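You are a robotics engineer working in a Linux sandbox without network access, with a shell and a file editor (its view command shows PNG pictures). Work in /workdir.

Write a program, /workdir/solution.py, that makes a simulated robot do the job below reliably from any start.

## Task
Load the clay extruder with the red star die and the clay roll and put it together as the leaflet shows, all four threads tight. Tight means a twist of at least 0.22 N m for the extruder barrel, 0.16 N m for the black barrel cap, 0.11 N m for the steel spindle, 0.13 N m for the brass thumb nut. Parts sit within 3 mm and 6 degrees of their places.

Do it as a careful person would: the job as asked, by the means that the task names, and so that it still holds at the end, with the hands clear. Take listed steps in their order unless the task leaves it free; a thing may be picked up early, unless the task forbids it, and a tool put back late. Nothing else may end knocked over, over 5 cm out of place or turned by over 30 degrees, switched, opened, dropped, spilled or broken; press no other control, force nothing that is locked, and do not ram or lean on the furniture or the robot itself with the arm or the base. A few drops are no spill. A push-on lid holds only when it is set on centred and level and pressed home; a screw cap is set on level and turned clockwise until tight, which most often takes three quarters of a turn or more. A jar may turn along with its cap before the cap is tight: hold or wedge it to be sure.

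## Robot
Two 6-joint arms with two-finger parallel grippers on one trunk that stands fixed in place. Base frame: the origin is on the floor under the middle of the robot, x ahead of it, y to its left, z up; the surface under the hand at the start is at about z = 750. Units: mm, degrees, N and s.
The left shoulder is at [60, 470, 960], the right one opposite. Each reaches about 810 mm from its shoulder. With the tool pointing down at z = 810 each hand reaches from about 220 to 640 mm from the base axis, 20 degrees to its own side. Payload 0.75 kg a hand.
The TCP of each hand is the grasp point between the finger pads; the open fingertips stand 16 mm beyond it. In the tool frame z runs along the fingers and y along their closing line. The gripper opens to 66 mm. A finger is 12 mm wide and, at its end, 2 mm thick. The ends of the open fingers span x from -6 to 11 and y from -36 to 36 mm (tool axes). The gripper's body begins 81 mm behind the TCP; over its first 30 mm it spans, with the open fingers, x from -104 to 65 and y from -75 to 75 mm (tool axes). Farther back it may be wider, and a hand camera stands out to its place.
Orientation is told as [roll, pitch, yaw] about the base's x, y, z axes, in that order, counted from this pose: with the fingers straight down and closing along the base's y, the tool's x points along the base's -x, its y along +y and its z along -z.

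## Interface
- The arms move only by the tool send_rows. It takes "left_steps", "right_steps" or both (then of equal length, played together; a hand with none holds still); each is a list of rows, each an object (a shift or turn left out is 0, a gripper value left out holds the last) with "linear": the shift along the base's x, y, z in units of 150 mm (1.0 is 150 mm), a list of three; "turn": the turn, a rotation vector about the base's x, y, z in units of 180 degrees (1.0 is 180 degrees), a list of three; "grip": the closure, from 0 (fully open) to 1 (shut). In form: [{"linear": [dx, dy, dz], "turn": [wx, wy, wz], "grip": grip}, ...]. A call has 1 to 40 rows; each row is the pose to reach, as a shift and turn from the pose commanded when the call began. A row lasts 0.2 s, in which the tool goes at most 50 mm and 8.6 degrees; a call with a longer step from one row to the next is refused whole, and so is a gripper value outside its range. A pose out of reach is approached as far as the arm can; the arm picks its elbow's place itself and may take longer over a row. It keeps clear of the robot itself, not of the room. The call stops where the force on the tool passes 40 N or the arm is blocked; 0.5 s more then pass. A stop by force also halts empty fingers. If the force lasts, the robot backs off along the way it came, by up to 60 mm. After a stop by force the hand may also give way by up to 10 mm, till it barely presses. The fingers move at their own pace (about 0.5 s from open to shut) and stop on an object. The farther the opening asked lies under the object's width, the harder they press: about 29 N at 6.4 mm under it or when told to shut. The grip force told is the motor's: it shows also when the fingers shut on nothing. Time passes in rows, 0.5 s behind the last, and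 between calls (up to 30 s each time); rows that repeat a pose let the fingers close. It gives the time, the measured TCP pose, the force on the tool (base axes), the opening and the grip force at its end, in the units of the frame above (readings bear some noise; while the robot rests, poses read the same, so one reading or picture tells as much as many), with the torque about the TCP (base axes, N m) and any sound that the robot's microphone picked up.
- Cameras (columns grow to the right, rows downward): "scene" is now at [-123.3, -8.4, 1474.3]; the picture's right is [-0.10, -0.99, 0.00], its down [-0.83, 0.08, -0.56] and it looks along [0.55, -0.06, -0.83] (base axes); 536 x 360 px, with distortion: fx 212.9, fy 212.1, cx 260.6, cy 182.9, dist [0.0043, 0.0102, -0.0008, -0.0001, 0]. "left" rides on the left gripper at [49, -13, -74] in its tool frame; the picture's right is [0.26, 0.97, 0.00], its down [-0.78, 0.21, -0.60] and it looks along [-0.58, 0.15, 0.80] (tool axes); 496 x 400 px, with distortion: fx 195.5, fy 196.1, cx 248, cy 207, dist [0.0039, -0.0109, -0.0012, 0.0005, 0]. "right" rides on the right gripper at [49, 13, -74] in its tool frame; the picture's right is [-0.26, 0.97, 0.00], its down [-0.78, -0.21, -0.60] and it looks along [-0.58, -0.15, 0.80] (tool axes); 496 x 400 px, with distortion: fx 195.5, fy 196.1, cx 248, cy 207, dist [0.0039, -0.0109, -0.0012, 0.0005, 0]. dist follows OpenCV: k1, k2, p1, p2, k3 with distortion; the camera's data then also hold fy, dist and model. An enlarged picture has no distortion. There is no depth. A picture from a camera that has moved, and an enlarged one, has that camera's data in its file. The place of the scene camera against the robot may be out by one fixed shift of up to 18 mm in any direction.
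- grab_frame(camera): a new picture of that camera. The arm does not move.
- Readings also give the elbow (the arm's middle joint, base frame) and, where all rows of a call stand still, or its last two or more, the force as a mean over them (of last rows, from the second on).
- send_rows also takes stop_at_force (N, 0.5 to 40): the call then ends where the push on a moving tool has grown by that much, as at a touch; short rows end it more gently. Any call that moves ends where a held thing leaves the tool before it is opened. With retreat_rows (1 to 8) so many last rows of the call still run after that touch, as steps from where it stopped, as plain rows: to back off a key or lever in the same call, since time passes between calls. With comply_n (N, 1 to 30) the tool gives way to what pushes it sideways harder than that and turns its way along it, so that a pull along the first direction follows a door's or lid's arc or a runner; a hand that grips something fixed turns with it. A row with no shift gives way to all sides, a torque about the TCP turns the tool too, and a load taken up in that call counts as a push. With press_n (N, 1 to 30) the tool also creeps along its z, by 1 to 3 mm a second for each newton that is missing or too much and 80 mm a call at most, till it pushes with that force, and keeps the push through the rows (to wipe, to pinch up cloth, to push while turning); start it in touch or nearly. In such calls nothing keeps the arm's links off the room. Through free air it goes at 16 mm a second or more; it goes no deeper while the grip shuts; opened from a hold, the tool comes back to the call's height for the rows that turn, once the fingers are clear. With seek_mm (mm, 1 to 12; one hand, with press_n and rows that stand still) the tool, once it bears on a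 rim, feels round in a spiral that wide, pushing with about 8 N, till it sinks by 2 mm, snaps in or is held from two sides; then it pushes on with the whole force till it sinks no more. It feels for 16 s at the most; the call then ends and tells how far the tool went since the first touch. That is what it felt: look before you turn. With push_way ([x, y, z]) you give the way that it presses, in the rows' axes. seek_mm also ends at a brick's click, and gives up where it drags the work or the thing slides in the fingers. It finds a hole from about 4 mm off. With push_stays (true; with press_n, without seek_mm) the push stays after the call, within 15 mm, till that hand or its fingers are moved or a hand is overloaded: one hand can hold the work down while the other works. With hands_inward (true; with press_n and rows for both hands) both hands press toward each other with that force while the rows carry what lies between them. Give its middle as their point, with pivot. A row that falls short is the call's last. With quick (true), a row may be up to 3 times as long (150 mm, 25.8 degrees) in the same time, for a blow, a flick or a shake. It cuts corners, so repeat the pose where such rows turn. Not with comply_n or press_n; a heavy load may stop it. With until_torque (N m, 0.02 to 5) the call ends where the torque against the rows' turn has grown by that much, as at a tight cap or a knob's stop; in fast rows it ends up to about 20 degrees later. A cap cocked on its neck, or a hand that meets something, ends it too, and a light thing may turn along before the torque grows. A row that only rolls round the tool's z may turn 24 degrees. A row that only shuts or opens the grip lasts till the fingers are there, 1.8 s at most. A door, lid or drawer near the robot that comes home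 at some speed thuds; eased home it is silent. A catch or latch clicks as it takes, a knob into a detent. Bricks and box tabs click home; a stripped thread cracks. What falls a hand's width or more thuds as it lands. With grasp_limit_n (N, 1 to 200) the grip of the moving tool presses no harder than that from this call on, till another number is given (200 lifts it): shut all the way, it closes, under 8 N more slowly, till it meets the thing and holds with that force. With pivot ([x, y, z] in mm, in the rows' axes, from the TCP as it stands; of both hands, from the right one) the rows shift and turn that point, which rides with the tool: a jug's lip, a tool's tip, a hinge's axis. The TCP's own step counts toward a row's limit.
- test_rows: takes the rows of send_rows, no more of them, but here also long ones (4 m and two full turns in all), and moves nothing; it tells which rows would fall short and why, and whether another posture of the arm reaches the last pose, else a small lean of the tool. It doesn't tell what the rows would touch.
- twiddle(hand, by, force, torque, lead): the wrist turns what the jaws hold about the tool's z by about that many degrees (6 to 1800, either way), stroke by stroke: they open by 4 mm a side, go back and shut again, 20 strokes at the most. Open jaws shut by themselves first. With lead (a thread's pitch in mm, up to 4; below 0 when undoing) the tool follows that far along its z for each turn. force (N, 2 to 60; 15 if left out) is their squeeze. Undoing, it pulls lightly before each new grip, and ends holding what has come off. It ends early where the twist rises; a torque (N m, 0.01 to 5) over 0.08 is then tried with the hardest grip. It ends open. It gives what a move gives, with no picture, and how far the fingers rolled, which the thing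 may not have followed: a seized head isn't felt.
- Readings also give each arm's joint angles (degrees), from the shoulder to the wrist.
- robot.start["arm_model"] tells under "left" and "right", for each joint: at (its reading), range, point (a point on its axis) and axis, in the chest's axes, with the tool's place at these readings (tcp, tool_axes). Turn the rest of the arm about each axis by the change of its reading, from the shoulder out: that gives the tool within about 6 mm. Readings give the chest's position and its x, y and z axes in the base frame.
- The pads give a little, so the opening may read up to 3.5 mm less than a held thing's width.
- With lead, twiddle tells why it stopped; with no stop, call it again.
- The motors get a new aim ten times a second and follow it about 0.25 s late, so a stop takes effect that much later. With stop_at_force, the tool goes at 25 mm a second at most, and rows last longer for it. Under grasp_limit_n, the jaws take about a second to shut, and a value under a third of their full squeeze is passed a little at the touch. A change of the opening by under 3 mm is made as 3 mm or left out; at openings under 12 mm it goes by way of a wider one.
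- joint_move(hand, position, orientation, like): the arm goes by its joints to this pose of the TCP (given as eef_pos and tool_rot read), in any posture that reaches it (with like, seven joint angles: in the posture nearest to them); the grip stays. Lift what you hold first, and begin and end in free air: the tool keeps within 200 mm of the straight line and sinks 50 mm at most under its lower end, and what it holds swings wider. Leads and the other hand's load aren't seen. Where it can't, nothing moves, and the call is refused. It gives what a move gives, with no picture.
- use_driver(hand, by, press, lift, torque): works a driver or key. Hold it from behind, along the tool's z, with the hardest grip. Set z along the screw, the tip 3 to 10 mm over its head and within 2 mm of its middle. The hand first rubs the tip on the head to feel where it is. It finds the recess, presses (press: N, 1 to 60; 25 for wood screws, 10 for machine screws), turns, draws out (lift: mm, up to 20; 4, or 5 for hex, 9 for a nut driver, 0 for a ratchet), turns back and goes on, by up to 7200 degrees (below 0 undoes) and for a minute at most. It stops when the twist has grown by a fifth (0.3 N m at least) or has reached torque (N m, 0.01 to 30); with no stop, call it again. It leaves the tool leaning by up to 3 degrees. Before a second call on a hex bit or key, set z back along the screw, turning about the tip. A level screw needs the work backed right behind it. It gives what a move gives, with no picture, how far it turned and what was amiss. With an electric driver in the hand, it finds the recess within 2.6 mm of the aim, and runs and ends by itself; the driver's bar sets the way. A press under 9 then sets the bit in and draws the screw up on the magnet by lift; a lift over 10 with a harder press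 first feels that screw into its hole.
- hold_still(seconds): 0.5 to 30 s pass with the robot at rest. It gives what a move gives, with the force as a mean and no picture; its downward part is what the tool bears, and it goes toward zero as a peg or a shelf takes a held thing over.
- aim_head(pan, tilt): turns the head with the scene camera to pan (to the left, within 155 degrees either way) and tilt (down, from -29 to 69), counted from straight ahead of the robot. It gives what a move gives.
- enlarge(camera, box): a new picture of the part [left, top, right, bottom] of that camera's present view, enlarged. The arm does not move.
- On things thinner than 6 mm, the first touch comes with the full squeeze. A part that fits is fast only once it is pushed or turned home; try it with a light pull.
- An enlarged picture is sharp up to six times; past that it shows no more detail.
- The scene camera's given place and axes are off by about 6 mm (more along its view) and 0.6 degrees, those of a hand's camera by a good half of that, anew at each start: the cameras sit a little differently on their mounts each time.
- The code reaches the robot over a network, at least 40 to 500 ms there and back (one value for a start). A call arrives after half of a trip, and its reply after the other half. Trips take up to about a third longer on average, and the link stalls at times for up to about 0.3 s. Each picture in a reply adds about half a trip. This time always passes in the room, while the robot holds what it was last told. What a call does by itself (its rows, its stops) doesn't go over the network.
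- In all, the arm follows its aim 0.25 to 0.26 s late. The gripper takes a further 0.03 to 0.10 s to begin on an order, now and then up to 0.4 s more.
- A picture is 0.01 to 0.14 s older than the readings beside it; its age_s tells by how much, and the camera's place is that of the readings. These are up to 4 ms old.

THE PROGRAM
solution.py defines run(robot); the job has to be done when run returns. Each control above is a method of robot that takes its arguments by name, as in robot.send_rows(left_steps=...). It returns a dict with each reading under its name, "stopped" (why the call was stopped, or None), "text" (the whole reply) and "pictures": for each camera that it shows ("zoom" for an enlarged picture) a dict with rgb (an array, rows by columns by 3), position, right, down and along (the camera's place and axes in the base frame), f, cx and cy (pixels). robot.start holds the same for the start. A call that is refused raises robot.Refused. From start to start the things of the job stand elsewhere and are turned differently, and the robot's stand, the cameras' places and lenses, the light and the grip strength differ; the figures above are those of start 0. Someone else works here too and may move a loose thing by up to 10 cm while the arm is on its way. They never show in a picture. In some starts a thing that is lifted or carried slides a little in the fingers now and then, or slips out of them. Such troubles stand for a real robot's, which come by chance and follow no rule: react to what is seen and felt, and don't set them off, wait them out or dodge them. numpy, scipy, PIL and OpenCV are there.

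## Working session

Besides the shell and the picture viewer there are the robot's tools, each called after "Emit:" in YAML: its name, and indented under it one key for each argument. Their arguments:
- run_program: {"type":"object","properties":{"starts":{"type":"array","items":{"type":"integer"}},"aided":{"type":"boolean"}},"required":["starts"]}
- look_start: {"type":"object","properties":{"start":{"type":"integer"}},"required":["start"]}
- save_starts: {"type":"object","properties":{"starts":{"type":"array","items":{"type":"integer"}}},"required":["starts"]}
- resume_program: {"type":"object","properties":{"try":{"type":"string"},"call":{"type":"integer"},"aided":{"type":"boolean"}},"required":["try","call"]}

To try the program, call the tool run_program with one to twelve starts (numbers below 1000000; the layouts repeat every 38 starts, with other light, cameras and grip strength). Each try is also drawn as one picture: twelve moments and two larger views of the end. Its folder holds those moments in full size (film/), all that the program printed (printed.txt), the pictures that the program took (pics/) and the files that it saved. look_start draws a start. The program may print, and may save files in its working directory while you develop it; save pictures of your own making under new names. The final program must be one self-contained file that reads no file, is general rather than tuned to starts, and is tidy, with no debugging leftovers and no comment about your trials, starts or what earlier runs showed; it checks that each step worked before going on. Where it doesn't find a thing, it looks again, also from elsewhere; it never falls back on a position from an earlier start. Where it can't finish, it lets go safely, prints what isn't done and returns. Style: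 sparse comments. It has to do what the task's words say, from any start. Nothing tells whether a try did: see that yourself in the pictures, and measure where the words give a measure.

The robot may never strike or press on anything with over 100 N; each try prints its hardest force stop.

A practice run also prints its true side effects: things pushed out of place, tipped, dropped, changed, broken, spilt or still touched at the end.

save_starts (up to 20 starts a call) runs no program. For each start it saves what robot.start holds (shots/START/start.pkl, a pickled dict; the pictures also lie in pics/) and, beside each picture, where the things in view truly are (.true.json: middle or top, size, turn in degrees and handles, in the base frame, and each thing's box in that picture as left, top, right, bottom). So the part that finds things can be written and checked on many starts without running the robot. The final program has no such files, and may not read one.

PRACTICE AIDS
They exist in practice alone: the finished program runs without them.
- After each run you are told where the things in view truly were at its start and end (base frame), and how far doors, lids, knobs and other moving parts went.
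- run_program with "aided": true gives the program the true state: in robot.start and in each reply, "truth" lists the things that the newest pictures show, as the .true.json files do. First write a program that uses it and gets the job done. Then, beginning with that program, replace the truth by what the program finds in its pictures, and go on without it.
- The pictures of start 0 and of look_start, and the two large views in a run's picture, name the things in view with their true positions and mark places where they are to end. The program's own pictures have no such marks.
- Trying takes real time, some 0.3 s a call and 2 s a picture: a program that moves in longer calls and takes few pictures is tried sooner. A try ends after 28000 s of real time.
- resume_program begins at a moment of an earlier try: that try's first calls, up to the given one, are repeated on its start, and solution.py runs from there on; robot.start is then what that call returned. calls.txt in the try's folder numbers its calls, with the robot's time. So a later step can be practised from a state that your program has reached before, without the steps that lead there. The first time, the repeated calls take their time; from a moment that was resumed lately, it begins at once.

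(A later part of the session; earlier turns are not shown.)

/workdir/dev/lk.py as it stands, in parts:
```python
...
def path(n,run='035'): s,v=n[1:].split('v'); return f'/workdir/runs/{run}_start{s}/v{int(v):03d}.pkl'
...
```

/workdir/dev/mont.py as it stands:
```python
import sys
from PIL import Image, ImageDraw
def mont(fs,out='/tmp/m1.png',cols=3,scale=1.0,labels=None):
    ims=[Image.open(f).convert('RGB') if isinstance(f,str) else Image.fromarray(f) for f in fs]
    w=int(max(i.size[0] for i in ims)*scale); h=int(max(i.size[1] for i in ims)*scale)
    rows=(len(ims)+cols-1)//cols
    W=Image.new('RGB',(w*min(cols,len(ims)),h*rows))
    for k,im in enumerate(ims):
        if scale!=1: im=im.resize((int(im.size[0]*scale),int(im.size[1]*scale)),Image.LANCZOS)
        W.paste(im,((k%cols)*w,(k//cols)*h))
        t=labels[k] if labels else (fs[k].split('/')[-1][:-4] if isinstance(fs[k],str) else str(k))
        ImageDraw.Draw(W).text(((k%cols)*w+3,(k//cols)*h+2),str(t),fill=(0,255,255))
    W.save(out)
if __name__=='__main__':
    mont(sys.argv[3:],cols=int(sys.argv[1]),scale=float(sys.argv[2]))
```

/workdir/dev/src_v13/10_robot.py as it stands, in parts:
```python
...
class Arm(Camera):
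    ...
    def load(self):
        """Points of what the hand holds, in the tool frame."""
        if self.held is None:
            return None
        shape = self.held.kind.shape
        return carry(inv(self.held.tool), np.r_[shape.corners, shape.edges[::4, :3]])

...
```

Emit:
run_program:
  starts: [20,21,22,23,24,25,26,27,28,29]

```text
start 20: the program ran to its end; ended at 1312 s after 785 calls; force stops 0; side effects: none; picture: runs/053_start20/film.png
truly, at the start (base frame, mm): extruder stand middle [550.0, -20.0, 797.0], turned -90.0 degrees; red star die middle [609.0, 270.0, 769.0], turned -10.0 degrees; red clay roll middle [383.0, 225.0, 788.0], turned 117.0 degrees; brass piston middle [586.0, 211.0, 772.0], turned 28.0 degrees; orange handle bar middle [462.0, -328.0, 766.0], turned -67.0 degrees; white catch slide middle [327.0, -165.0, 767.0], turned 2.0 degrees; extruder barrel middle [382.0, -7.0, 783.0], turned 174.0 degrees; black barrel cap middle [542.0, -313.0, 780.0], turned 80.0 degrees; steel spindle middle [668.0, -298.0, 765.0], turned -152.0 degrees; brass thumb nut middle [365.0, -82.0, 766.0], turned 8.0 degrees; blue round die middle [395.0, 140.0, 769.0], turned -90.0 degrees; yellow square die middle [395.0, 290.0, 769.0], turned -90.0 degrees; extruder ware board middle [490.0, -20.0, 763.0], turned -90.0 degrees
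truly, at the end (base frame, mm): extruder stand middle [550.0, -19.0, 797.0], turned -91.0 degrees; red star die middle [549.0, -19.0, 835.0], turned -99.0 degrees; red clay roll middle [550.0, -21.0, 872.0], turned -131.0 degrees; brass piston middle [549.0, -19.0, 912.0], turned 71.0 degrees; orange handle bar middle [550.0, -19.0, 979.0], turned -131.0 degrees; white catch slide middle [535.0, -18.0, 780.0], turned -91.0 degrees; extruder barrel middle [550.0, -19.0, 868.0], turned -156.0 degrees; black barrel cap middle [550.0, -19.0, 923.0], turned -2.0 degrees; steel spindle middle [550.0, -19.0, 960.0], turned -127.0 degrees; brass thumb nut middle [550.0, -19.0, 991.0], turned -109.0 degrees; yellow square die middle [395.0, 291.0, 769.0], turned -90.0 degrees; blue round die middle [395.0, 141.0, 769.0], turned -90.0 degrees
The extruder is loaded and put together.

start 21: the program ran to its end; ended at 1424 s after 865 calls; force stops 0; side effects: none; picture: runs/053_start21/film.png
truly, at the start (base frame, mm): extruder stand middle [517.0, -26.0, 797.0], turned -179.0 degrees; red star die middle [623.0, 218.0, 760.0], turned -62.0 degrees; red clay roll middle [473.0, 294.0, 788.0], turned -3.0 degrees; brass piston middle [548.0, 242.0, 772.0], turned 124.0 degrees; orange handle bar middle [551.0, -187.0, 766.0], turned 108.0 degrees; white catch slide middle [396.0, -241.0, 768.0], turned -178.0 degrees; extruder barrel middle [561.0, 117.0, 783.0], turned 20.0 degrees; black barrel cap middle [486.0, -305.0, 780.0], turned -68.0 degrees; steel spindle middle [622.0, -283.0, 765.0], turned 118.0 degrees; brass thumb nut middle [553.0, -378.0, 766.0], turned 171.0 degrees; extruder ware board middle [447.0, -36.0, 763.0], turned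 -91.0 degrees; blue round die middle [354.0, 125.0, 769.0], turned -91.0 degrees; extruder leaflet middle [712.0, -38.0, 883.0], turned -91.0 degrees
truly, at the end (base frame, mm): extruder stand middle [518.0, -26.0, 797.0], turned -180.0 degrees; red star die middle [518.0, -26.0, 835.0], turned -125.0 degrees; red clay roll middle [518.0, -26.0, 872.0], turned 87.0 degrees; brass piston middle [518.0, -26.0, 912.0], turned -177.0 degrees; orange handle bar middle [518.0, -26.0, 979.0], turned 44.0 degrees; white catch slide middle [519.0, -11.0, 780.0], turned -179.0 degrees; extruder barrel middle [518.0, -26.0, 868.0], turned -165.0 degrees; black barrel cap middle [518.0, -26.0, 923.0], turned -178.0 degrees; steel spindle middle [518.0, -26.0, 960.0], turned -140.0 degrees; brass thumb nut middle [518.0, -26.0, 991.0], turned 101.0 degrees; yellow square die middle [356.0, 275.0, 769.0], turned -91.0 degrees; blue round die middle [354.0, 125.0, 769.0], turned -91.0 degrees
Setback: the handle bar cannot be put in place as it is held.
The extruder is loaded and put together.

start 22: the program ran to its end; ended at 901 s after 644 calls; force stops 0; side effects: none; picture: runs/053_start22/film.png
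truly, at the start (base frame, mm): extruder stand middle [486.0, -23.0, 797.0], turned -19.0 degrees; red star die middle [444.0, 401.0, 769.0], turned 7.0 degrees; red clay roll middle [435.0, 148.0, 788.0], turned 135.0 degrees; brass piston middle [307.0, 190.0, 772.0], turned 7.0 degrees; orange handle bar middle [330.0, -74.0, 766.0], turned -112.0 degrees; white catch slide middle [332.0, 84.0, 768.0], turned -1.0 degrees; extruder barrel middle [518.0, 330.0, 783.0], turned 127.0 degrees; black barrel cap middle [582.0, -258.0, 780.0], turned -171.0 degrees; steel spindle middle [498.0, -212.0, 775.0], turned 151.0 degrees; brass thumb nut middle [413.0, -174.0, 766.0], turned -140.0 degrees; blue round die middle [335.0, 244.0, 769.0], turned -91.0 degrees; yellow square die middle [337.0, 394.0, 769.0], turned -91.0 degrees; extruder ware board middle [427.0, 83.0, 763.0], turned -91.0 degrees; extruder leaflet middle [732.0, 74.0, 883.0], turned -93.0 degrees
truly, at the end (base frame, mm): extruder stand middle [488.0, -21.0, 797.0], turned -19.0 degrees; red star die middle [488.0, -22.0, 835.0], turned 120.0 degrees; red clay roll middle [488.0, -21.0, 872.0], turned -140.0 degrees; orange handle bar middle [331.0, -73.0, 766.0], turned -112.0 degrees; white catch slide middle [333.0, 85.0, 768.0], turned -1.0 degrees; extruder barrel middle [488.0, -21.0, 868.0], turned 147.0 degrees; black barrel cap middle [488.0, -21.0, 923.0], turned 154.0 degrees; steel spindle middle [506.0, -219.0, 779.0], turned -55.0 degrees; brass thumb nut middle [414.0, -173.0, 766.0], turned -140.0 degrees; yellow square die middle [337.0, 395.0, 769.0], turned -91.0 degrees; blue round die middle [335.0, 245.0, 769.0], turned -91.0 degrees
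Setback: the right arm: stopped in row 7 (right hand): the held thing left the tool; the commanded pose is now the measured one.
Setback: the spindle is not where it was.
Setback: the spindle is not where it was.
Setback: the spindle is not where it was.
Setback: the spindle is not where it was.
Setback: the spindle is not where it was.
Setback: the spindle is not where it was.
Setback: the spindle is not where it was.
Setback: the spindle is not where it was.
Stopped, because the spindle is not where it was. Not done: spindle, handle bar, thumb nut, catch slide.

start 23: the program ran to its end; ended at 1372 s after 778 calls; force stops 0; side effects: none; picture: runs/053_start23/film.png
truly, at the start (base frame, mm): extruder stand middle [510.0, -82.0, 797.0], turned 88.0 degrees; red star die middle [288.0, 176.0, 769.0], turned -98.0 degrees; red clay roll middle [548.0, 162.0, 788.0], turned -10.0 degrees; brass piston middle [397.0, 193.0, 772.0], turned -164.0 degrees; orange handle bar middle [302.0, -29.0, 766.0], turned -123.0 degrees; white catch slide middle [413.0, -398.0, 768.0], turned 89.0 degrees; extruder barrel middle [424.0, 65.0, 783.0], turned -151.0 degrees; black barrel cap middle [558.0, -391.0, 780.0], turned 18.0 degrees; steel spindle middle [387.0, -283.0, 775.0], turned -42.0 degrees; brass thumb nut middle [290.0, -170.0, 766.0], turned -33.0 degrees; blue round die middle [345.0, 90.0, 769.0], turned -90.0 degrees; extruder ware board middle [440.0, -70.0, 763.0], turned -90.0 degrees; yellow square die middle [345.0, 240.0, 769.0], turned -90.0 degrees
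truly, at the end (base frame, mm): extruder stand middle [509.0, -82.0, 797.0], turned 88.0 degrees; red clay roll middle [508.0, -81.0, 872.0], turned 46.0 degrees; brass piston middle [508.0, -82.0, 912.0], turned -170.0 degrees; orange handle bar middle [509.0, -82.0, 979.0], turned -119.0 degrees; white catch slide middle [524.0, -84.0, 780.0], turned 87.0 degrees; extruder barrel middle [509.0, -82.0, 868.0], turned 178.0 degrees; black barrel cap middle [509.0, -82.0, 923.0], turned 40.0 degrees; steel spindle middle [509.0, -82.0, 960.0], turned -122.0 degrees; brass thumb nut middle [509.0, -82.0, 991.0], turned 90.0 degrees; yellow square die middle [345.0, 240.0, 769.0], turned -90.0 degrees
The extruder is loaded and put together.

start 24: the program ran to its end; ended at 1590 s after 813 calls; force stops 0; side effects: none; picture: runs/053_start24/film.png
truly, at the start (base frame, mm): extruder stand middle [553.0, -48.0, 797.0], turned -90.0 degrees; red star die middle [586.0, 235.0, 769.0], turned -131.0 degrees; red clay roll middle [603.0, 116.0, 788.0], turned 31.0 degrees; brass piston middle [516.0, 295.0, 772.0], turned -13.0 degrees; orange handle bar middle [339.0, -148.0, 766.0], turned -127.0 degrees; white catch slide middle [402.0, 49.0, 768.0], turned -173.0 degrees; extruder barrel middle [330.0, 167.0, 778.0], turned 110.0 degrees; black barrel cap middle [613.0, -362.0, 780.0], turned -135.0 degrees; steel spindle middle [491.0, -318.0, 775.0], turned 20.0 degrees; brass thumb nut middle [527.0, -232.0, 766.0], turned -7.0 degrees; blue round die middle [396.0, 139.0, 769.0], turned -91.0 degrees; yellow square die middle [395.0, 290.0, 769.0], turned -90.0 degrees; extruder ware board middle [490.0, -20.0, 763.0], turned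 -90.0 degrees
truly, at the end (base frame, mm): extruder stand middle [555.0, -47.0, 797.0], turned -91.0 degrees; red star die middle [555.0, -47.0, 835.0], turned 136.0 degrees; red clay roll middle [554.0, -47.0, 872.0], turned -34.0 degrees; brass piston middle [555.0, -47.0, 912.0], turned -33.0 degrees; orange handle bar middle [555.0, -47.0, 979.0], turned -163.0 degrees; white catch slide middle [541.0, -45.0, 780.0], turned 90.0 degrees; extruder barrel middle [555.0, -47.0, 868.0], turned 107.0 degrees; black barrel cap middle [555.0, -47.0, 923.0], turned -41.0 degrees; steel spindle middle [555.0, -47.0, 960.0], turned -164.0 degrees; brass thumb nut middle [555.0, -47.0, 991.0], turned 96.0 degrees; yellow square die middle [396.0, 291.0, 769.0], turned -90.0 degrees; blue round die middle [397.0, 140.0, 769.0], turned -91.0 degrees
Setback: the spindle is not where it was.
The extruder is loaded and put together.

start 25: the program ran to its end; ended at 1616 s after 950 calls; force stops 1, the hardest at 40 N; side effects: none; picture: runs/053_start25/film.png
truly, at the start (base frame, mm): extruder stand middle [550.0, 30.0, 797.0], turned -90.0 degrees; red star die middle [610.0, 259.0, 769.0], turned -25.0 degrees; red clay roll middle [609.0, -89.0, 788.0], turned -24.0 degrees; brass piston middle [320.0, 151.0, 767.0], turned -40.0 degrees; orange handle bar middle [507.0, -256.0, 766.0], turned -155.0 degrees; white catch slide middle [548.0, 163.0, 768.0], turned -101.0 degrees; extruder barrel middle [428.0, 123.0, 783.0], turned -4.0 degrees; black barrel cap middle [646.0, -254.0, 780.0], turned 174.0 degrees; steel spindle middle [337.0, -68.0, 775.0], turned -171.0 degrees; brass thumb nut middle [337.0, 96.0, 766.0], turned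 37.0 degrees; blue round die middle [395.0, 190.0, 769.0], turned -90.0 degrees; extruder ware board middle [490.0, 30.0, 763.0], turned -90.0 degrees; yellow square die middle [395.0, 340.0, 769.0], turned -90.0 degrees
truly, at the end (base frame, mm): extruder stand middle [568.0, 31.0, 797.0], turned -96.0 degrees; red star die middle [567.0, 31.0, 835.0], turned -56.0 degrees; orange handle bar middle [568.0, 31.0, 979.0], turned -123.0 degrees; white catch slide middle [552.0, 33.0, 780.0], turned -98.0 degrees; extruder barrel middle [568.0, 31.0, 868.0], turned 154.0 degrees; black barrel cap middle [568.0, 31.0, 923.0], turned 91.0 degrees; steel spindle middle [568.0, 31.0, 960.0], turned -127.0 degrees; brass thumb nut middle [568.0, 31.0, 991.0], turned 42.0 degrees; yellow square die middle [398.0, 339.0, 769.0], turned -90.0 degrees; blue round die middle [398.0, 189.0, 769.0], turned -90.0 degrees
Setback: the spindle is not between the fingers.
Setback: the spindle is not where it should be.
Setback: the left arm: stopped in row 18 (left hand): the held thing left the tool; the commanded pose is now the measured one.
Setback: the left arm: stopped in row 9 (left hand): the force on the tool passed its limit at 40 N (the readings are from after the stop); the commanded pose is now the measured one.
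The extruder is loaded and put together.

start 26: the program ran to its end; ended at 1297 s after 754 calls; force stops 0; side effects: none; picture: runs/053_start26/film.png
truly, at the start (base frame, mm): extruder stand middle [500.0, 30.0, 797.0], turned -90.0 degrees; red star die middle [452.0, 147.0, 769.0], turned 158.0 degrees; red clay roll middle [477.0, 331.0, 788.0], turned 173.0 degrees; brass piston middle [281.0, 151.0, 772.0], turned -81.0 degrees; orange handle bar middle [378.0, -217.0, 766.0], turned -155.0 degrees; white catch slide middle [351.0, 269.0, 768.0], turned -96.0 degrees; extruder barrel middle [459.0, 234.0, 783.0], turned 172.0 degrees; black barrel cap middle [502.0, -116.0, 780.0], turned 102.0 degrees; steel spindle middle [567.0, -326.0, 775.0], turned -170.0 degrees; brass thumb nut middle [263.0, -155.0, 756.0], turned 178.0 degrees; blue round die middle [345.0, 190.0, 769.0], turned -90.0 degrees; extruder ware board middle [440.0, 30.0, 763.0], turned -90.0 degrees; yellow square die middle [345.0, 340.0, 769.0], turned -90.0 degrees; extruder leaflet middle [712.0, -23.0, 883.0], turned -89.0 degrees
truly, at the end (base frame, mm): extruder stand middle [500.0, 30.0, 797.0], turned -91.0 degrees; red star die middle [500.0, 30.0, 835.0], turned 154.0 degrees; red clay roll middle [500.0, 30.0, 872.0], turned -85.0 degrees; orange handle bar middle [500.0, 30.0, 979.0], turned -140.0 degrees; white catch slide middle [486.0, 29.0, 780.0], turned 89.0 degrees; extruder barrel middle [500.0, 30.0, 868.0], turned 146.0 degrees; black barrel cap middle [500.0, 30.0, 923.0], turned 50.0 degrees; steel spindle middle [500.0, 30.0, 960.0], turned -145.0 degrees; brass thumb nut middle [500.0, 30.0, 991.0], turned 33.0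 degrees; yellow square die middle [345.0, 340.0, 769.0], turned -90.0 degrees; blue round die middle [345.0, 190.0, 769.0], turned -90.0 degrees
The extruder is loaded and put together.

start 27: the program ran to its end; ended at 998 s after 705 calls; force stops 0; side effects: none; picture: runs/053_start27/film.png
truly, at the start (base frame, mm): extruder stand middle [559.0, 0.0, 797.0], turned 89.0 degrees; red star die middle [364.0, 227.0, 769.0], turned -1.0 degrees; red clay roll middle [566.0, 258.0, 788.0], turned -162.0 degrees; brass piston middle [505.0, 329.0, 772.0], turned -150.0 degrees; orange handle bar middle [314.0, -149.0, 760.0], turned 90.0 degrees; white catch slide middle [348.0, 5.0, 768.0], turned 85.0 degrees; extruder barrel middle [402.0, -108.0, 783.0], turned 5.0 degrees; black barrel cap middle [532.0, -128.0, 780.0], turned -54.0 degrees; steel spindle middle [644.0, -301.0, 775.0], turned 14.0 degrees; brass thumb nut middle [329.0, -242.0, 766.0], turned 92.0 degrees; blue round die middle [389.0, 174.0, 769.0], turned -90.0 degrees; extruder ware board middle [485.0, 14.0, 763.0], turned -90.0 degrees; yellow square die middle [389.0, 324.0, 769.0], turned -90.0 degrees
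truly, at the end (base frame, mm): extruder stand middle [560.0, -2.0, 797.0], turned 89.0 degrees; red clay roll middle [561.0, -2.0, 872.0], turned -99.0 degrees; brass piston middle [560.0, -1.0, 912.0], turned 79.0 degrees; orange handle bar middle [309.0, -149.0, 756.0], turned 90.0 degrees; white catch slide middle [348.0, 4.0, 768.0], turned 85.0 degrees; extruder barrel middle [560.0, -2.0, 868.0], turned -114.0 degrees; black barrel cap middle [560.0, -2.0, 923.0], turned -102.0 degrees; steel spindle middle [560.0, -2.0, 960.0], turned -91.0 degrees; brass thumb nut middle [330.0, -242.0, 766.0], turned 92.0 degrees; yellow square die middle [389.0, 323.0, 769.0], turned -90.0 degrees; blue round die middle [390.0, 173.0, 769.0], turned -90.0 degrees
Setback: the fingers missed the red star die.
Setback: neither hand can take the handle bar.
Setback: the handle bar needs another grip.
Setback: neither hand can take the handle bar.
Setback: neither hand can take the handle bar.
Setback: neither hand can take the handle bar.
Setback: neither hand can take the handle bar.
Setback: neither hand can take the handle bar.
Setback: neither hand can take the handle bar.
Setback: neither hand can take the handle bar.
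Stopped, because neither hand can take the handle bar. Not done: handle bar, thumb nut, catch slide.

start 28: the program ran to its end; ended at 1298 s after 792 calls; force stops 0; side effects: none; picture: runs/053_start28/film.png
truly, at the start (base frame, mm): extruder stand middle [550.0, -20.0, 797.0], turned -90.0 degrees; red star die middle [616.0, 159.0, 769.0], turned -50.0 degrees; red clay roll middle [374.0, 84.0, 788.0], turned 84.0 degrees; brass piston middle [415.0, 229.0, 772.0], turned -5.0 degrees; orange handle bar middle [496.0, -317.0, 766.0], turned 146.0 degrees; white catch slide middle [354.0, -52.0, 768.0], turned 44.0 degrees; extruder barrel middle [546.0, 134.0, 783.0], turned -11.0 degrees; black barrel cap middle [667.0, -349.0, 776.0], turned -110.0 degrees; steel spindle middle [345.0, -257.0, 775.0], turned 16.0 degrees; brass thumb nut middle [595.0, -344.0, 766.0], turned 179.0 degrees; blue round die middle [395.0, 140.0, 769.0], turned -90.0 degrees; extruder ware board middle [490.0, -20.0, 763.0], turned -90.0 degrees; yellow square die middle [395.0, 290.0, 769.0], turned -90.0 degrees
truly, at the end (base frame, mm): extruder stand middle [561.0, -12.0, 797.0], turned -95.0 degrees; red star die middle [561.0, -13.0, 835.0], turned -28.0 degrees; red clay roll middle [562.0, -12.0, 872.0], turned 16.0 degrees; brass piston middle [561.0, -12.0, 912.0], turned -142.0 degrees; orange handle bar middle [561.0, -12.0, 979.0], turned -155.0 degrees; white catch slide middle [546.0, -11.0, 780.0], turned -94.0 degrees; extruder barrel middle [561.0, -12.0, 868.0], turned 137.0 degrees; black barrel cap middle [561.0, -12.0, 923.0], turned -91.0 degrees; steel spindle middle [561.0, -12.0, 960.0], turned -157.0 degrees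; brass thumb nut middle [561.0, -12.0, 991.0], turned 136.0 degrees; yellow square die middle [396.0, 291.0, 769.0], turned -90.0 degrees; blue round die middle [396.0, 141.0, 769.0], turned -90.0 degrees
Setback: the right arm: stopped in row 3 (right hand): the held thing left the tool; the commanded pose is now the measured one.
The extruder is loaded and put together.

start 29: the program ran to its end; ended at 1236 s after 800 calls; force stops 0; side effects: none; picture: runs/053_start29/film.png
truly, at the start (base frame, mm): extruder stand middle [500.0, 80.0, 797.0], turned -90.0 degrees; red star die middle [429.0, 343.0, 769.0], turned 73.0 degrees; red clay roll middle [540.0, 362.0, 788.0], turned -11.0 degrees; brass piston middle [462.0, 423.0, 772.0], turned -2.0 degrees; orange handle bar middle [300.0, -116.0, 766.0], turned 50.0 degrees; white catch slide middle [366.0, 21.0, 768.0], turned 18.0 degrees; extruder barrel middle [499.0, 240.0, 783.0], turned 94.0 degrees; black barrel cap middle [625.0, -219.0, 770.0], turned -39.0 degrees; steel spindle middle [429.0, -76.0, 775.0], turned 68.0 degrees; brass thumb nut middle [355.0, 172.0, 766.0], turned 170.0 degrees; extruder ware board middle [440.0, 80.0, 763.0], turned -90.0 degrees; blue round die middle [345.0, 240.0, 769.0], turned -90.0 degrees; yellow square die middle [345.0, 390.0, 769.0], turned -90.0 degrees
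truly, at the end (base frame, mm): extruder stand middle [500.0, 80.0, 797.0], turned -91.0 degrees; red star die middle [500.0, 79.0, 835.0], turned 180.0 degrees; red clay roll middle [501.0, 79.0, 872.0], turned -38.0 degrees; brass piston middle [499.0, 80.0, 912.0], turned 119.0 degrees; orange handle bar middle [500.0, 80.0, 979.0], turned 100.0 degrees; white catch slide middle [485.0, 79.0, 780.0], turned 90.0 degrees; extruder barrel middle [500.0, 80.0, 868.0], turned 147.0 degrees; black barrel cap middle [500.0, 80.0, 923.0], turned -52.0 degrees; steel spindle middle [500.0, 80.0, 960.0], turned -171.0 degrees; brass thumb nut middle [500.0, 80.0, 991.0], turned 17.0 degrees; yellow square die middle [345.0, 390.0, 769.0], turned -90.0 degrees; blue round die middle [345.0, 240.0, 769.0], turned -90.0 degrees
Setback: the right arm: stopped in row 7 (right hand): the held thing left the tool; the commanded pose is now the measured one.
The extruder is loaded and put together.
```

```bash
cd /workdir/dev; P=../runs/053_start22/pics; ls $P/*_right.png $P/*_left.png | tail -8; ls $P | grep png | tail -40 | tr '\n' ' '; python3 - <<'E'
import glob,json
for f in sorted(glob.glob('/workdir/runs/053_start22/pics/*_zoom.json'))[-75:]:
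    d=json.load(open(f))
    if d['position'][2]<1300: print(f[-15:],d['position'],d['f'])
E
```

```text
../runs/053_start22/pics/079_right.png
../runs/053_start22/pics/083_right.png
../runs/053_start22/pics/086_right.png
../runs/053_start22/pics/090_right.png
../runs/053_start22/pics/094_right.png
../runs/053_start22/pics/097_right.png
../runs/053_start22/pics/101_right.png
../runs/053_start22/pics/104_right.png
637_zoom.png 638_zoom.png 639_zoom.png 640_zoom.png 641_zoom.png 645_zoom.png 650_zoom.png 651_zoom.png 652_zoom.png 653_zoom.png 654_zoom.png 655_zoom.png 656_zoom.png 657_zoom.png 658_zoom.png 659_zoom.png 660_zoom.png 661_zoom.png 662_zoom.png 663_zoom.png 664_zoom.png 665_zoom.png 669_zoom.png 675_zoom.png 676_zoom.png 677_zoom.png 678_zoom.png 679_zoom.png 680_zoom.png 681_zoom.png 682_zoom.png 683_zoom.png 684_zoom.png 685_zoom.png 686_zoom.png 687_zoom.png 688_zoom.png 689_zoom.png 690_zoom.png 694_zoom.png s/596_zoom.json [453.0, -199.2, 907.4] 522.5
s/620_zoom.json [511.8, -214.4, 939.4] 543.8
s/645_zoom.json [476.6, -203.3, 927.2] 531.5
s/669_zoom.json [557.6, -257.0, 918.6] 590.3
s/694_zoom.json [450.4, -166.6, 881.2] 552.8
```

View /workdir/runs/053_start22/film.png

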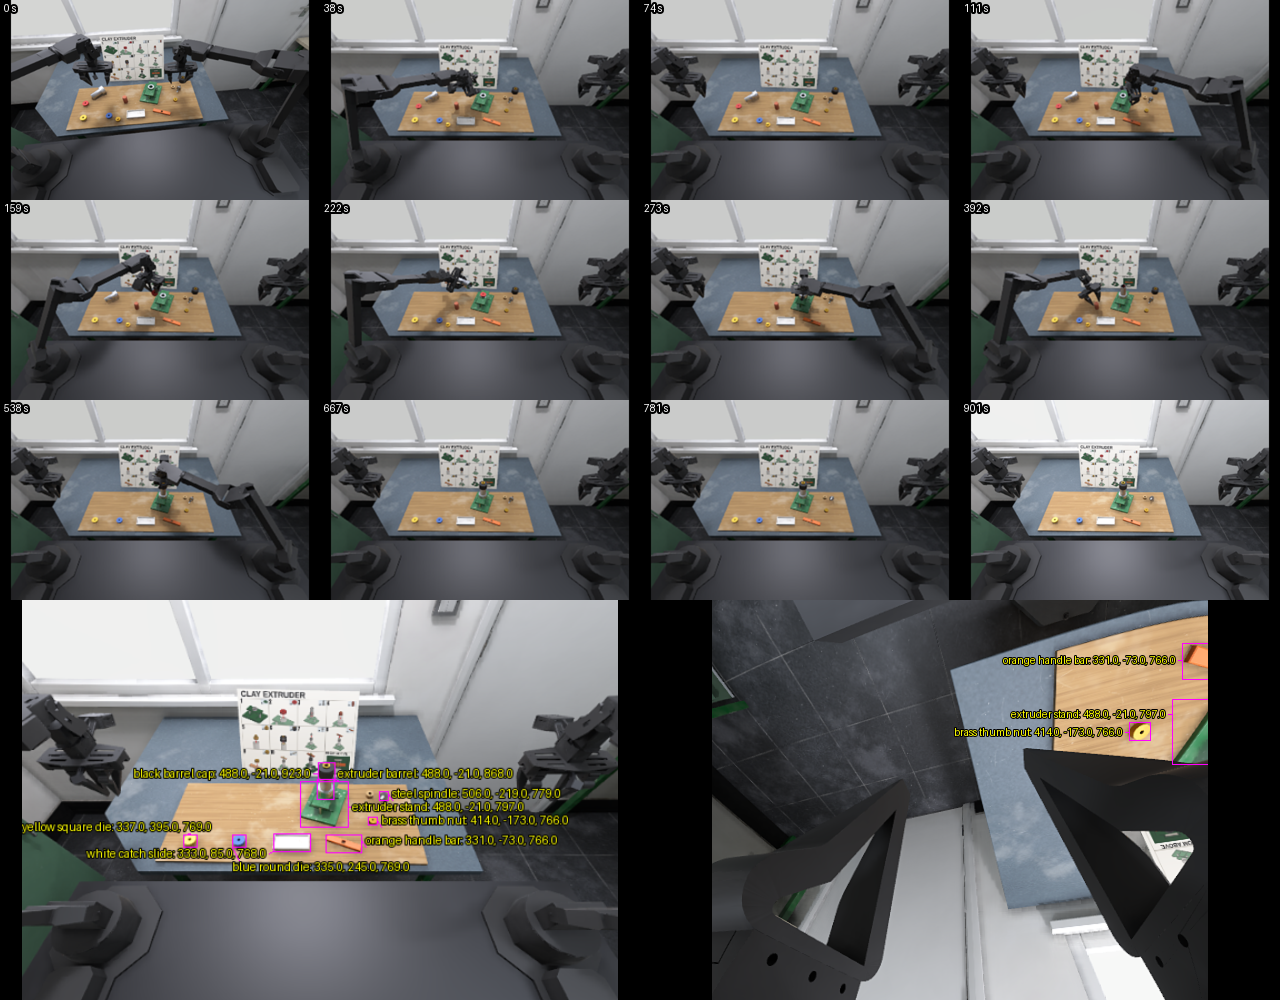

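```bash
cd /workdir/dev; P=../runs/053_start22/pics; python3 mont.py 3 1 $P/596_zoom.png $P/620_zoom.png $P/645_zoom.png $P/669_zoom.png $P/694_zoom.png $P/687_zoom.png
```

```text
(no output)
```

View /tmp/m1.png

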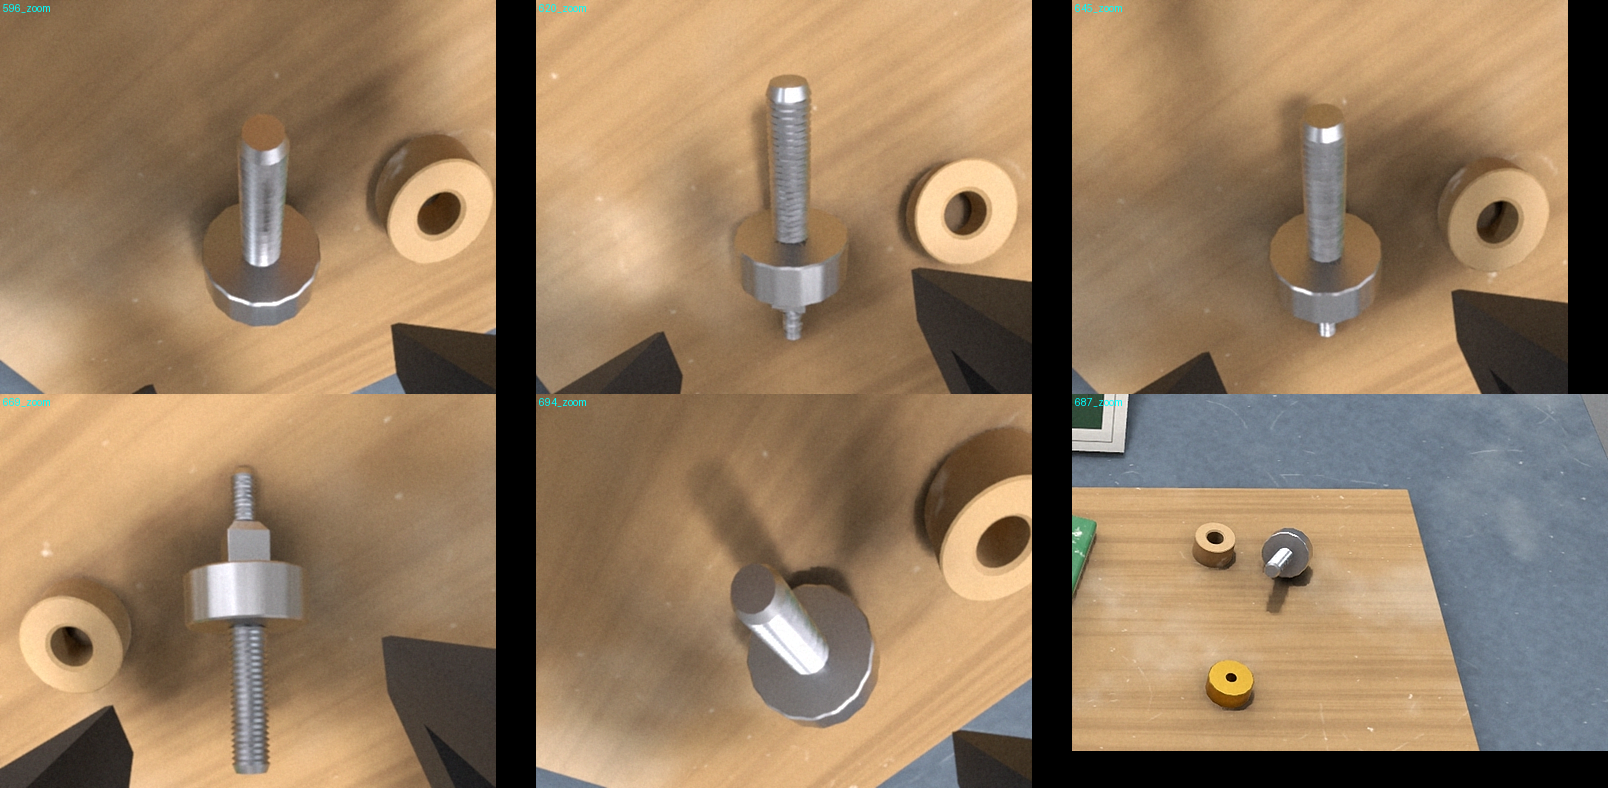

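```bash
cd /workdir/dev; cat > /tmp/hz.py <<'E'
import glob,json,sys,os
import numpy as np
run=sys.argv[1]; pt=np.array(eval(sys.argv[2])) if len(sys.argv)>2 else None
out=[]
for f in sorted(glob.glob(f'/workdir/runs/{run}/pics/*_zoom.json'),key=lambda f:int(os.path.basename(f).split('_')[0])):
    d=json.load(open(f)); hand=d['position'][2]<1300
    if pt is not None:
        v=pt-d['position']; z=v@d['along']; u=d['f']*(v@d['right'])/z+d['cx']; w=d['f']*(v@d['down'])/z+d['cy']
        if not(z>0 and 60<u<440 and 50<w<310): continue
        out.append(os.path.basename(f).split('_')[0]+('h' if hand else ''))
    elif hand: out.append(os.path.basename(f).split('_')[0])
print(*out)
E
python3 /tmp/hz.py 053_start27 "(312,-149,760)"; python3 /tmp/hz.py 053_start25
```

```text
006 106 129 137 184 193 294 303 351 360 415 424 503 512 606 615 623 631 642h 650 658 666 674 682 690 698 706 714 722 730 738 746 754
117 128 132 136 146 173 184 197 201 218 228 283 295 299 303 321 347 358 362 367 379 381 407 420 423 427 437 447 508 520 523 527 532 542 554 594 612 646 648 670 681 683 689 691 696 698 717 719 745 754 758 763 772 781 852 894 898 907 913 934 962 967 976 980
```

```bash
cd /workdir/dev; P=../runs/053_start27/pics; python3 mont.py 4 0.8 $P/006_zoom.png $P/129_zoom.png $P/294_zoom.png $P/503_zoom.png $P/606_zoom.png $P/631_zoom.png $P/642_zoom.png $P/754_zoom.png; cp /tmp/m1.png /tmp/m2.png;  P=../runs/053_start25/pics; python3 mont.py 5 0.65 $(for n in 520 523 527 532 542 554 594 612 646 648 670 681 683 689 691 696 698 717 719 745; do echo $P/${n}_zoom.png; done)
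```

```text
(no output)
```

View /tmp/m2.png

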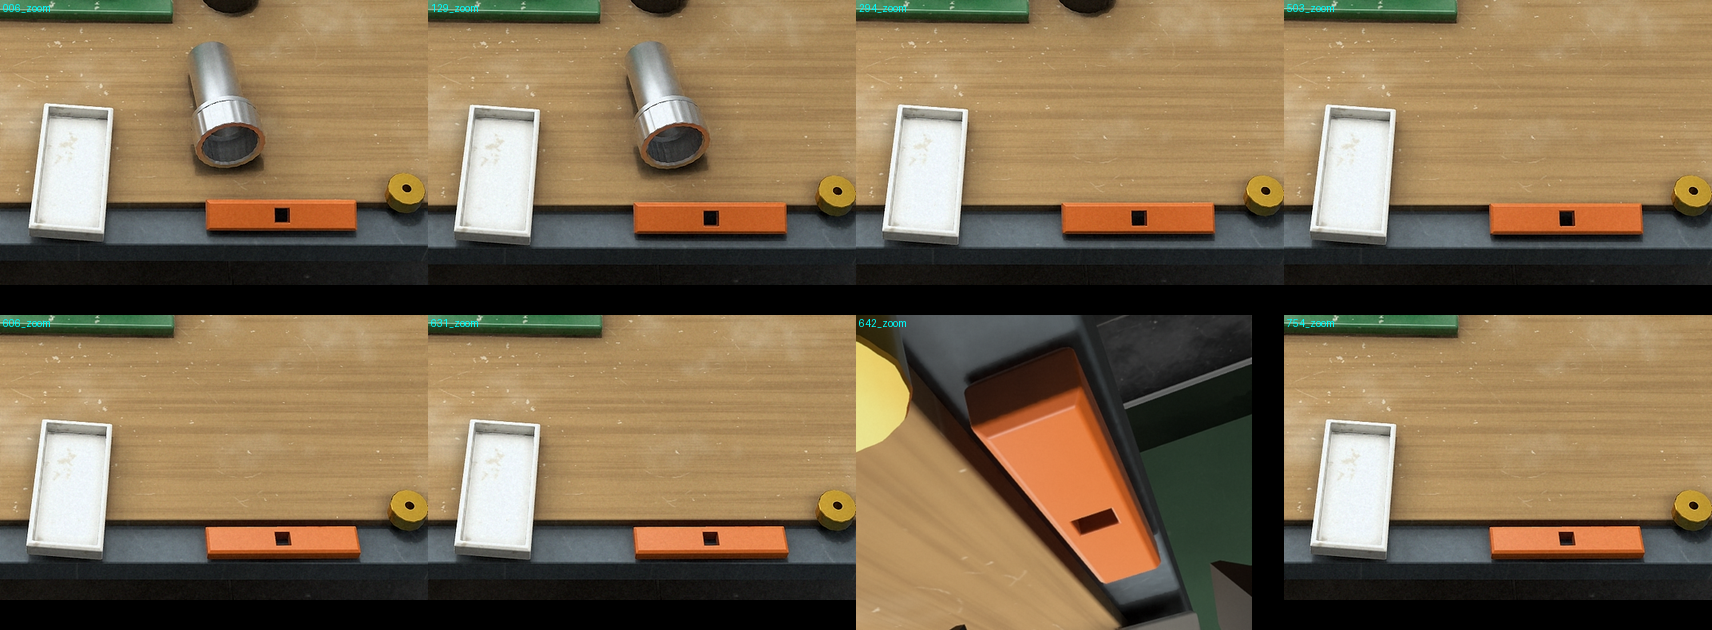

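View /tmp/m1.png

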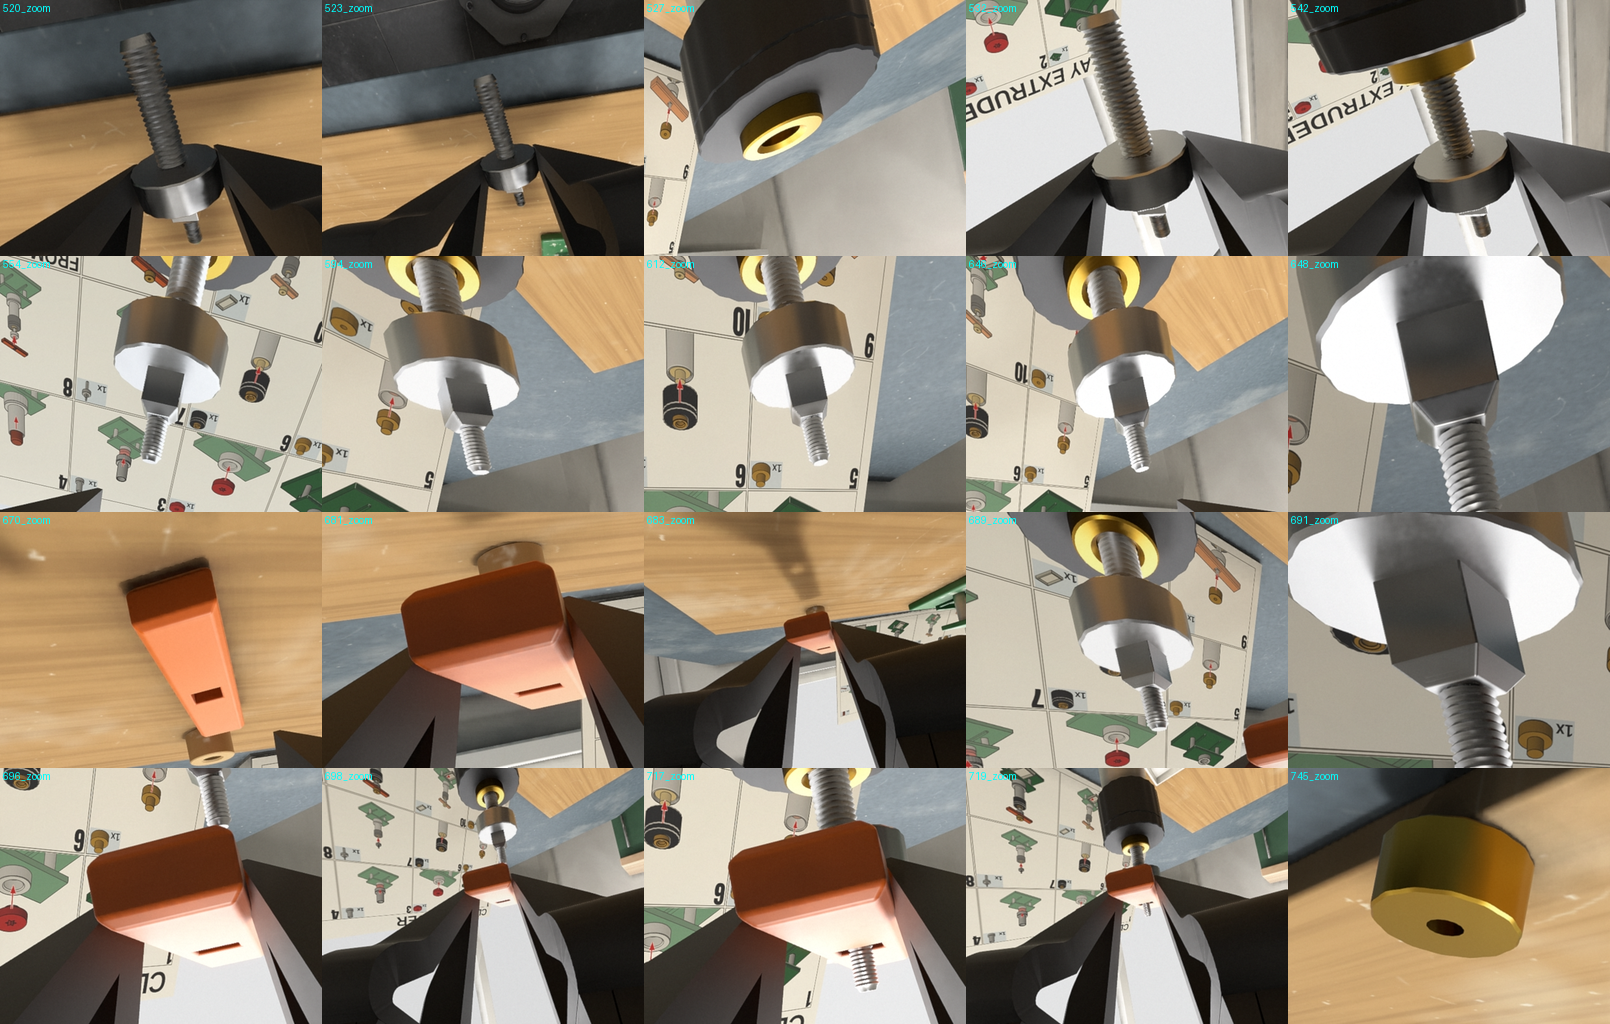

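```bash
cd /workdir/dev; P=../runs/053_start25/pics; python3 mont.py 5 0.65 $(for n in 754 758 763 772 781 852 894 898 907 913 934 962 967 976 980; do echo $P/${n}_zoom.png; done); awk '$1>=735 && $1<=880{printf "%s:%s:%s ",$1,$2,substr($4,1,4)}' ../runs/053_start25/calls.txt; cat ../runs/053_start25/printed.txt
```

```text
735:1236.0:send 736:1242.5:send 737:1249.0:send 738:1255.5:send 739:1262.0:send 740:1268.5:send 741:1275.0:send 742:1281.4:send 743:1287.9:send 744:1294.4:send 745:1300.9:send 746:1307.4:send 747:1313.9:send 748:1320.3:send 749:1326.8:send 750:1333.3:send 751:1339.6:send 752:1345.7:send 753:1347.2:send 754:1352.5:send 755:1353.9:send 756:1355.4:send 757:1356.9:send 758:1358.4:send 759:1359.8:send 760:1361.3:send 761:1366.2:send 762:1367.7:send 763:1369.2:send 764:1370.6:send 765:1372.1:send 766:1373.6:send 767:1375.0:send 768:1380.9:send 769:1386.1:send 770:1387.2:send 771:1388.5:send 772:1390.8:send 773:1392.7:join 774:1392.9:enla 775:1393.1:enla 776:1393.4:enla 777:1393.7:enla 778:1393.9:enla 779:1394.2:enla 780:1394.5:enla 781:1394.8:enla 782:1396.8:enla 783:1400.3:send 784:1402.5:join 785:1403.7:hold 786:1403.9:enla 787:1405.1:join 788:1407.0:send 789:1408.0:send 790:1410.9:send 791:1412.4:send 792:1413.9:send 793:1415.4:send 794:1416.8:send 795:1418.3:send 796:1419.8:send 797:1424.7:send 798:1426.1:send 799:1427.6:send 800:1432.1:send 801:1437.4:send 802:1442.7:send 803:1443.9:send 804:1445.0:send 805:1446.1:send 806:1448.4:send 807:1450.3:join 808:1450.5:enla 809:1450.7:enla 810:1451.0:enla 811:1451.2:enla 812:1451.5:enla 813:1451.8:enla 814:1452.1:enla 815:1452.3:enla 816:1454.3:enla 817:1454.7:enla 818:1455.0:enla 819:1455.3:enla 820:1455.5:enla 821:1455.8:enla 822:1456.1:enla 823:1456.3:enla 824:1456.6:enla 825:1460.7:join 826:1461.8:hold 827:1462.0:enla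 828:1463.7:send 829:1465.3:join 830:1466.6:hold 831:1466.8:enla 832:1468.3:send 833:1469.4:send 834:1470.6:send 835:1471.7:send 836:1473.5:send 837:1475.6:send 838:1476.8:hold 839:1478.0:hold 840:1478.1:enla 841:1480.0:join 842:1481.1:join 843:1482.2:join 844:1483.4:hold 845:1484.5:hold 846:1484.7:enla 847:1486.2:send 848:1488.1:send 849:1489.8:send 850:1490.9:send 851:1492.1:send 852:1493.4:send 853:1494.5:send 854:1496.7:send 855:1499.2:send 856:1501.6:send 857:1504.1:send 858:1506.6:send 859:1509.1:send 860:1511.6:send 861:1513.9:send 862:1515.1:hold 863:1518.4:send 864:1520.1:join 865:1521.3:hold 866:1521.4:enla 867:1523.0:send 868:1524.7:send 869:1525.7:send 870:1527.0:send 871:1529.3:send 872:1530.4:send 873:1531.5:send 874:1533.8:send 875:1536.2:join 876:1536.4:enla 877:1536.7:enla 878:1536.9:enla 879:1537.2:enla 880:1537.5:enla Setback: the spindle is not between the fingers.
Setback: the spindle is not where it should be.
Setback: the left arm: stopped in row 18 (left hand): the held thing left the tool; the commanded pose is now the measured one.
Setback: the left arm: stopped in row 9 (left hand): the force on the tool passed its limit at 40 N (the readings are from after the stop); the commanded pose is now the measured one.
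The extruder is loaded and put together.
```

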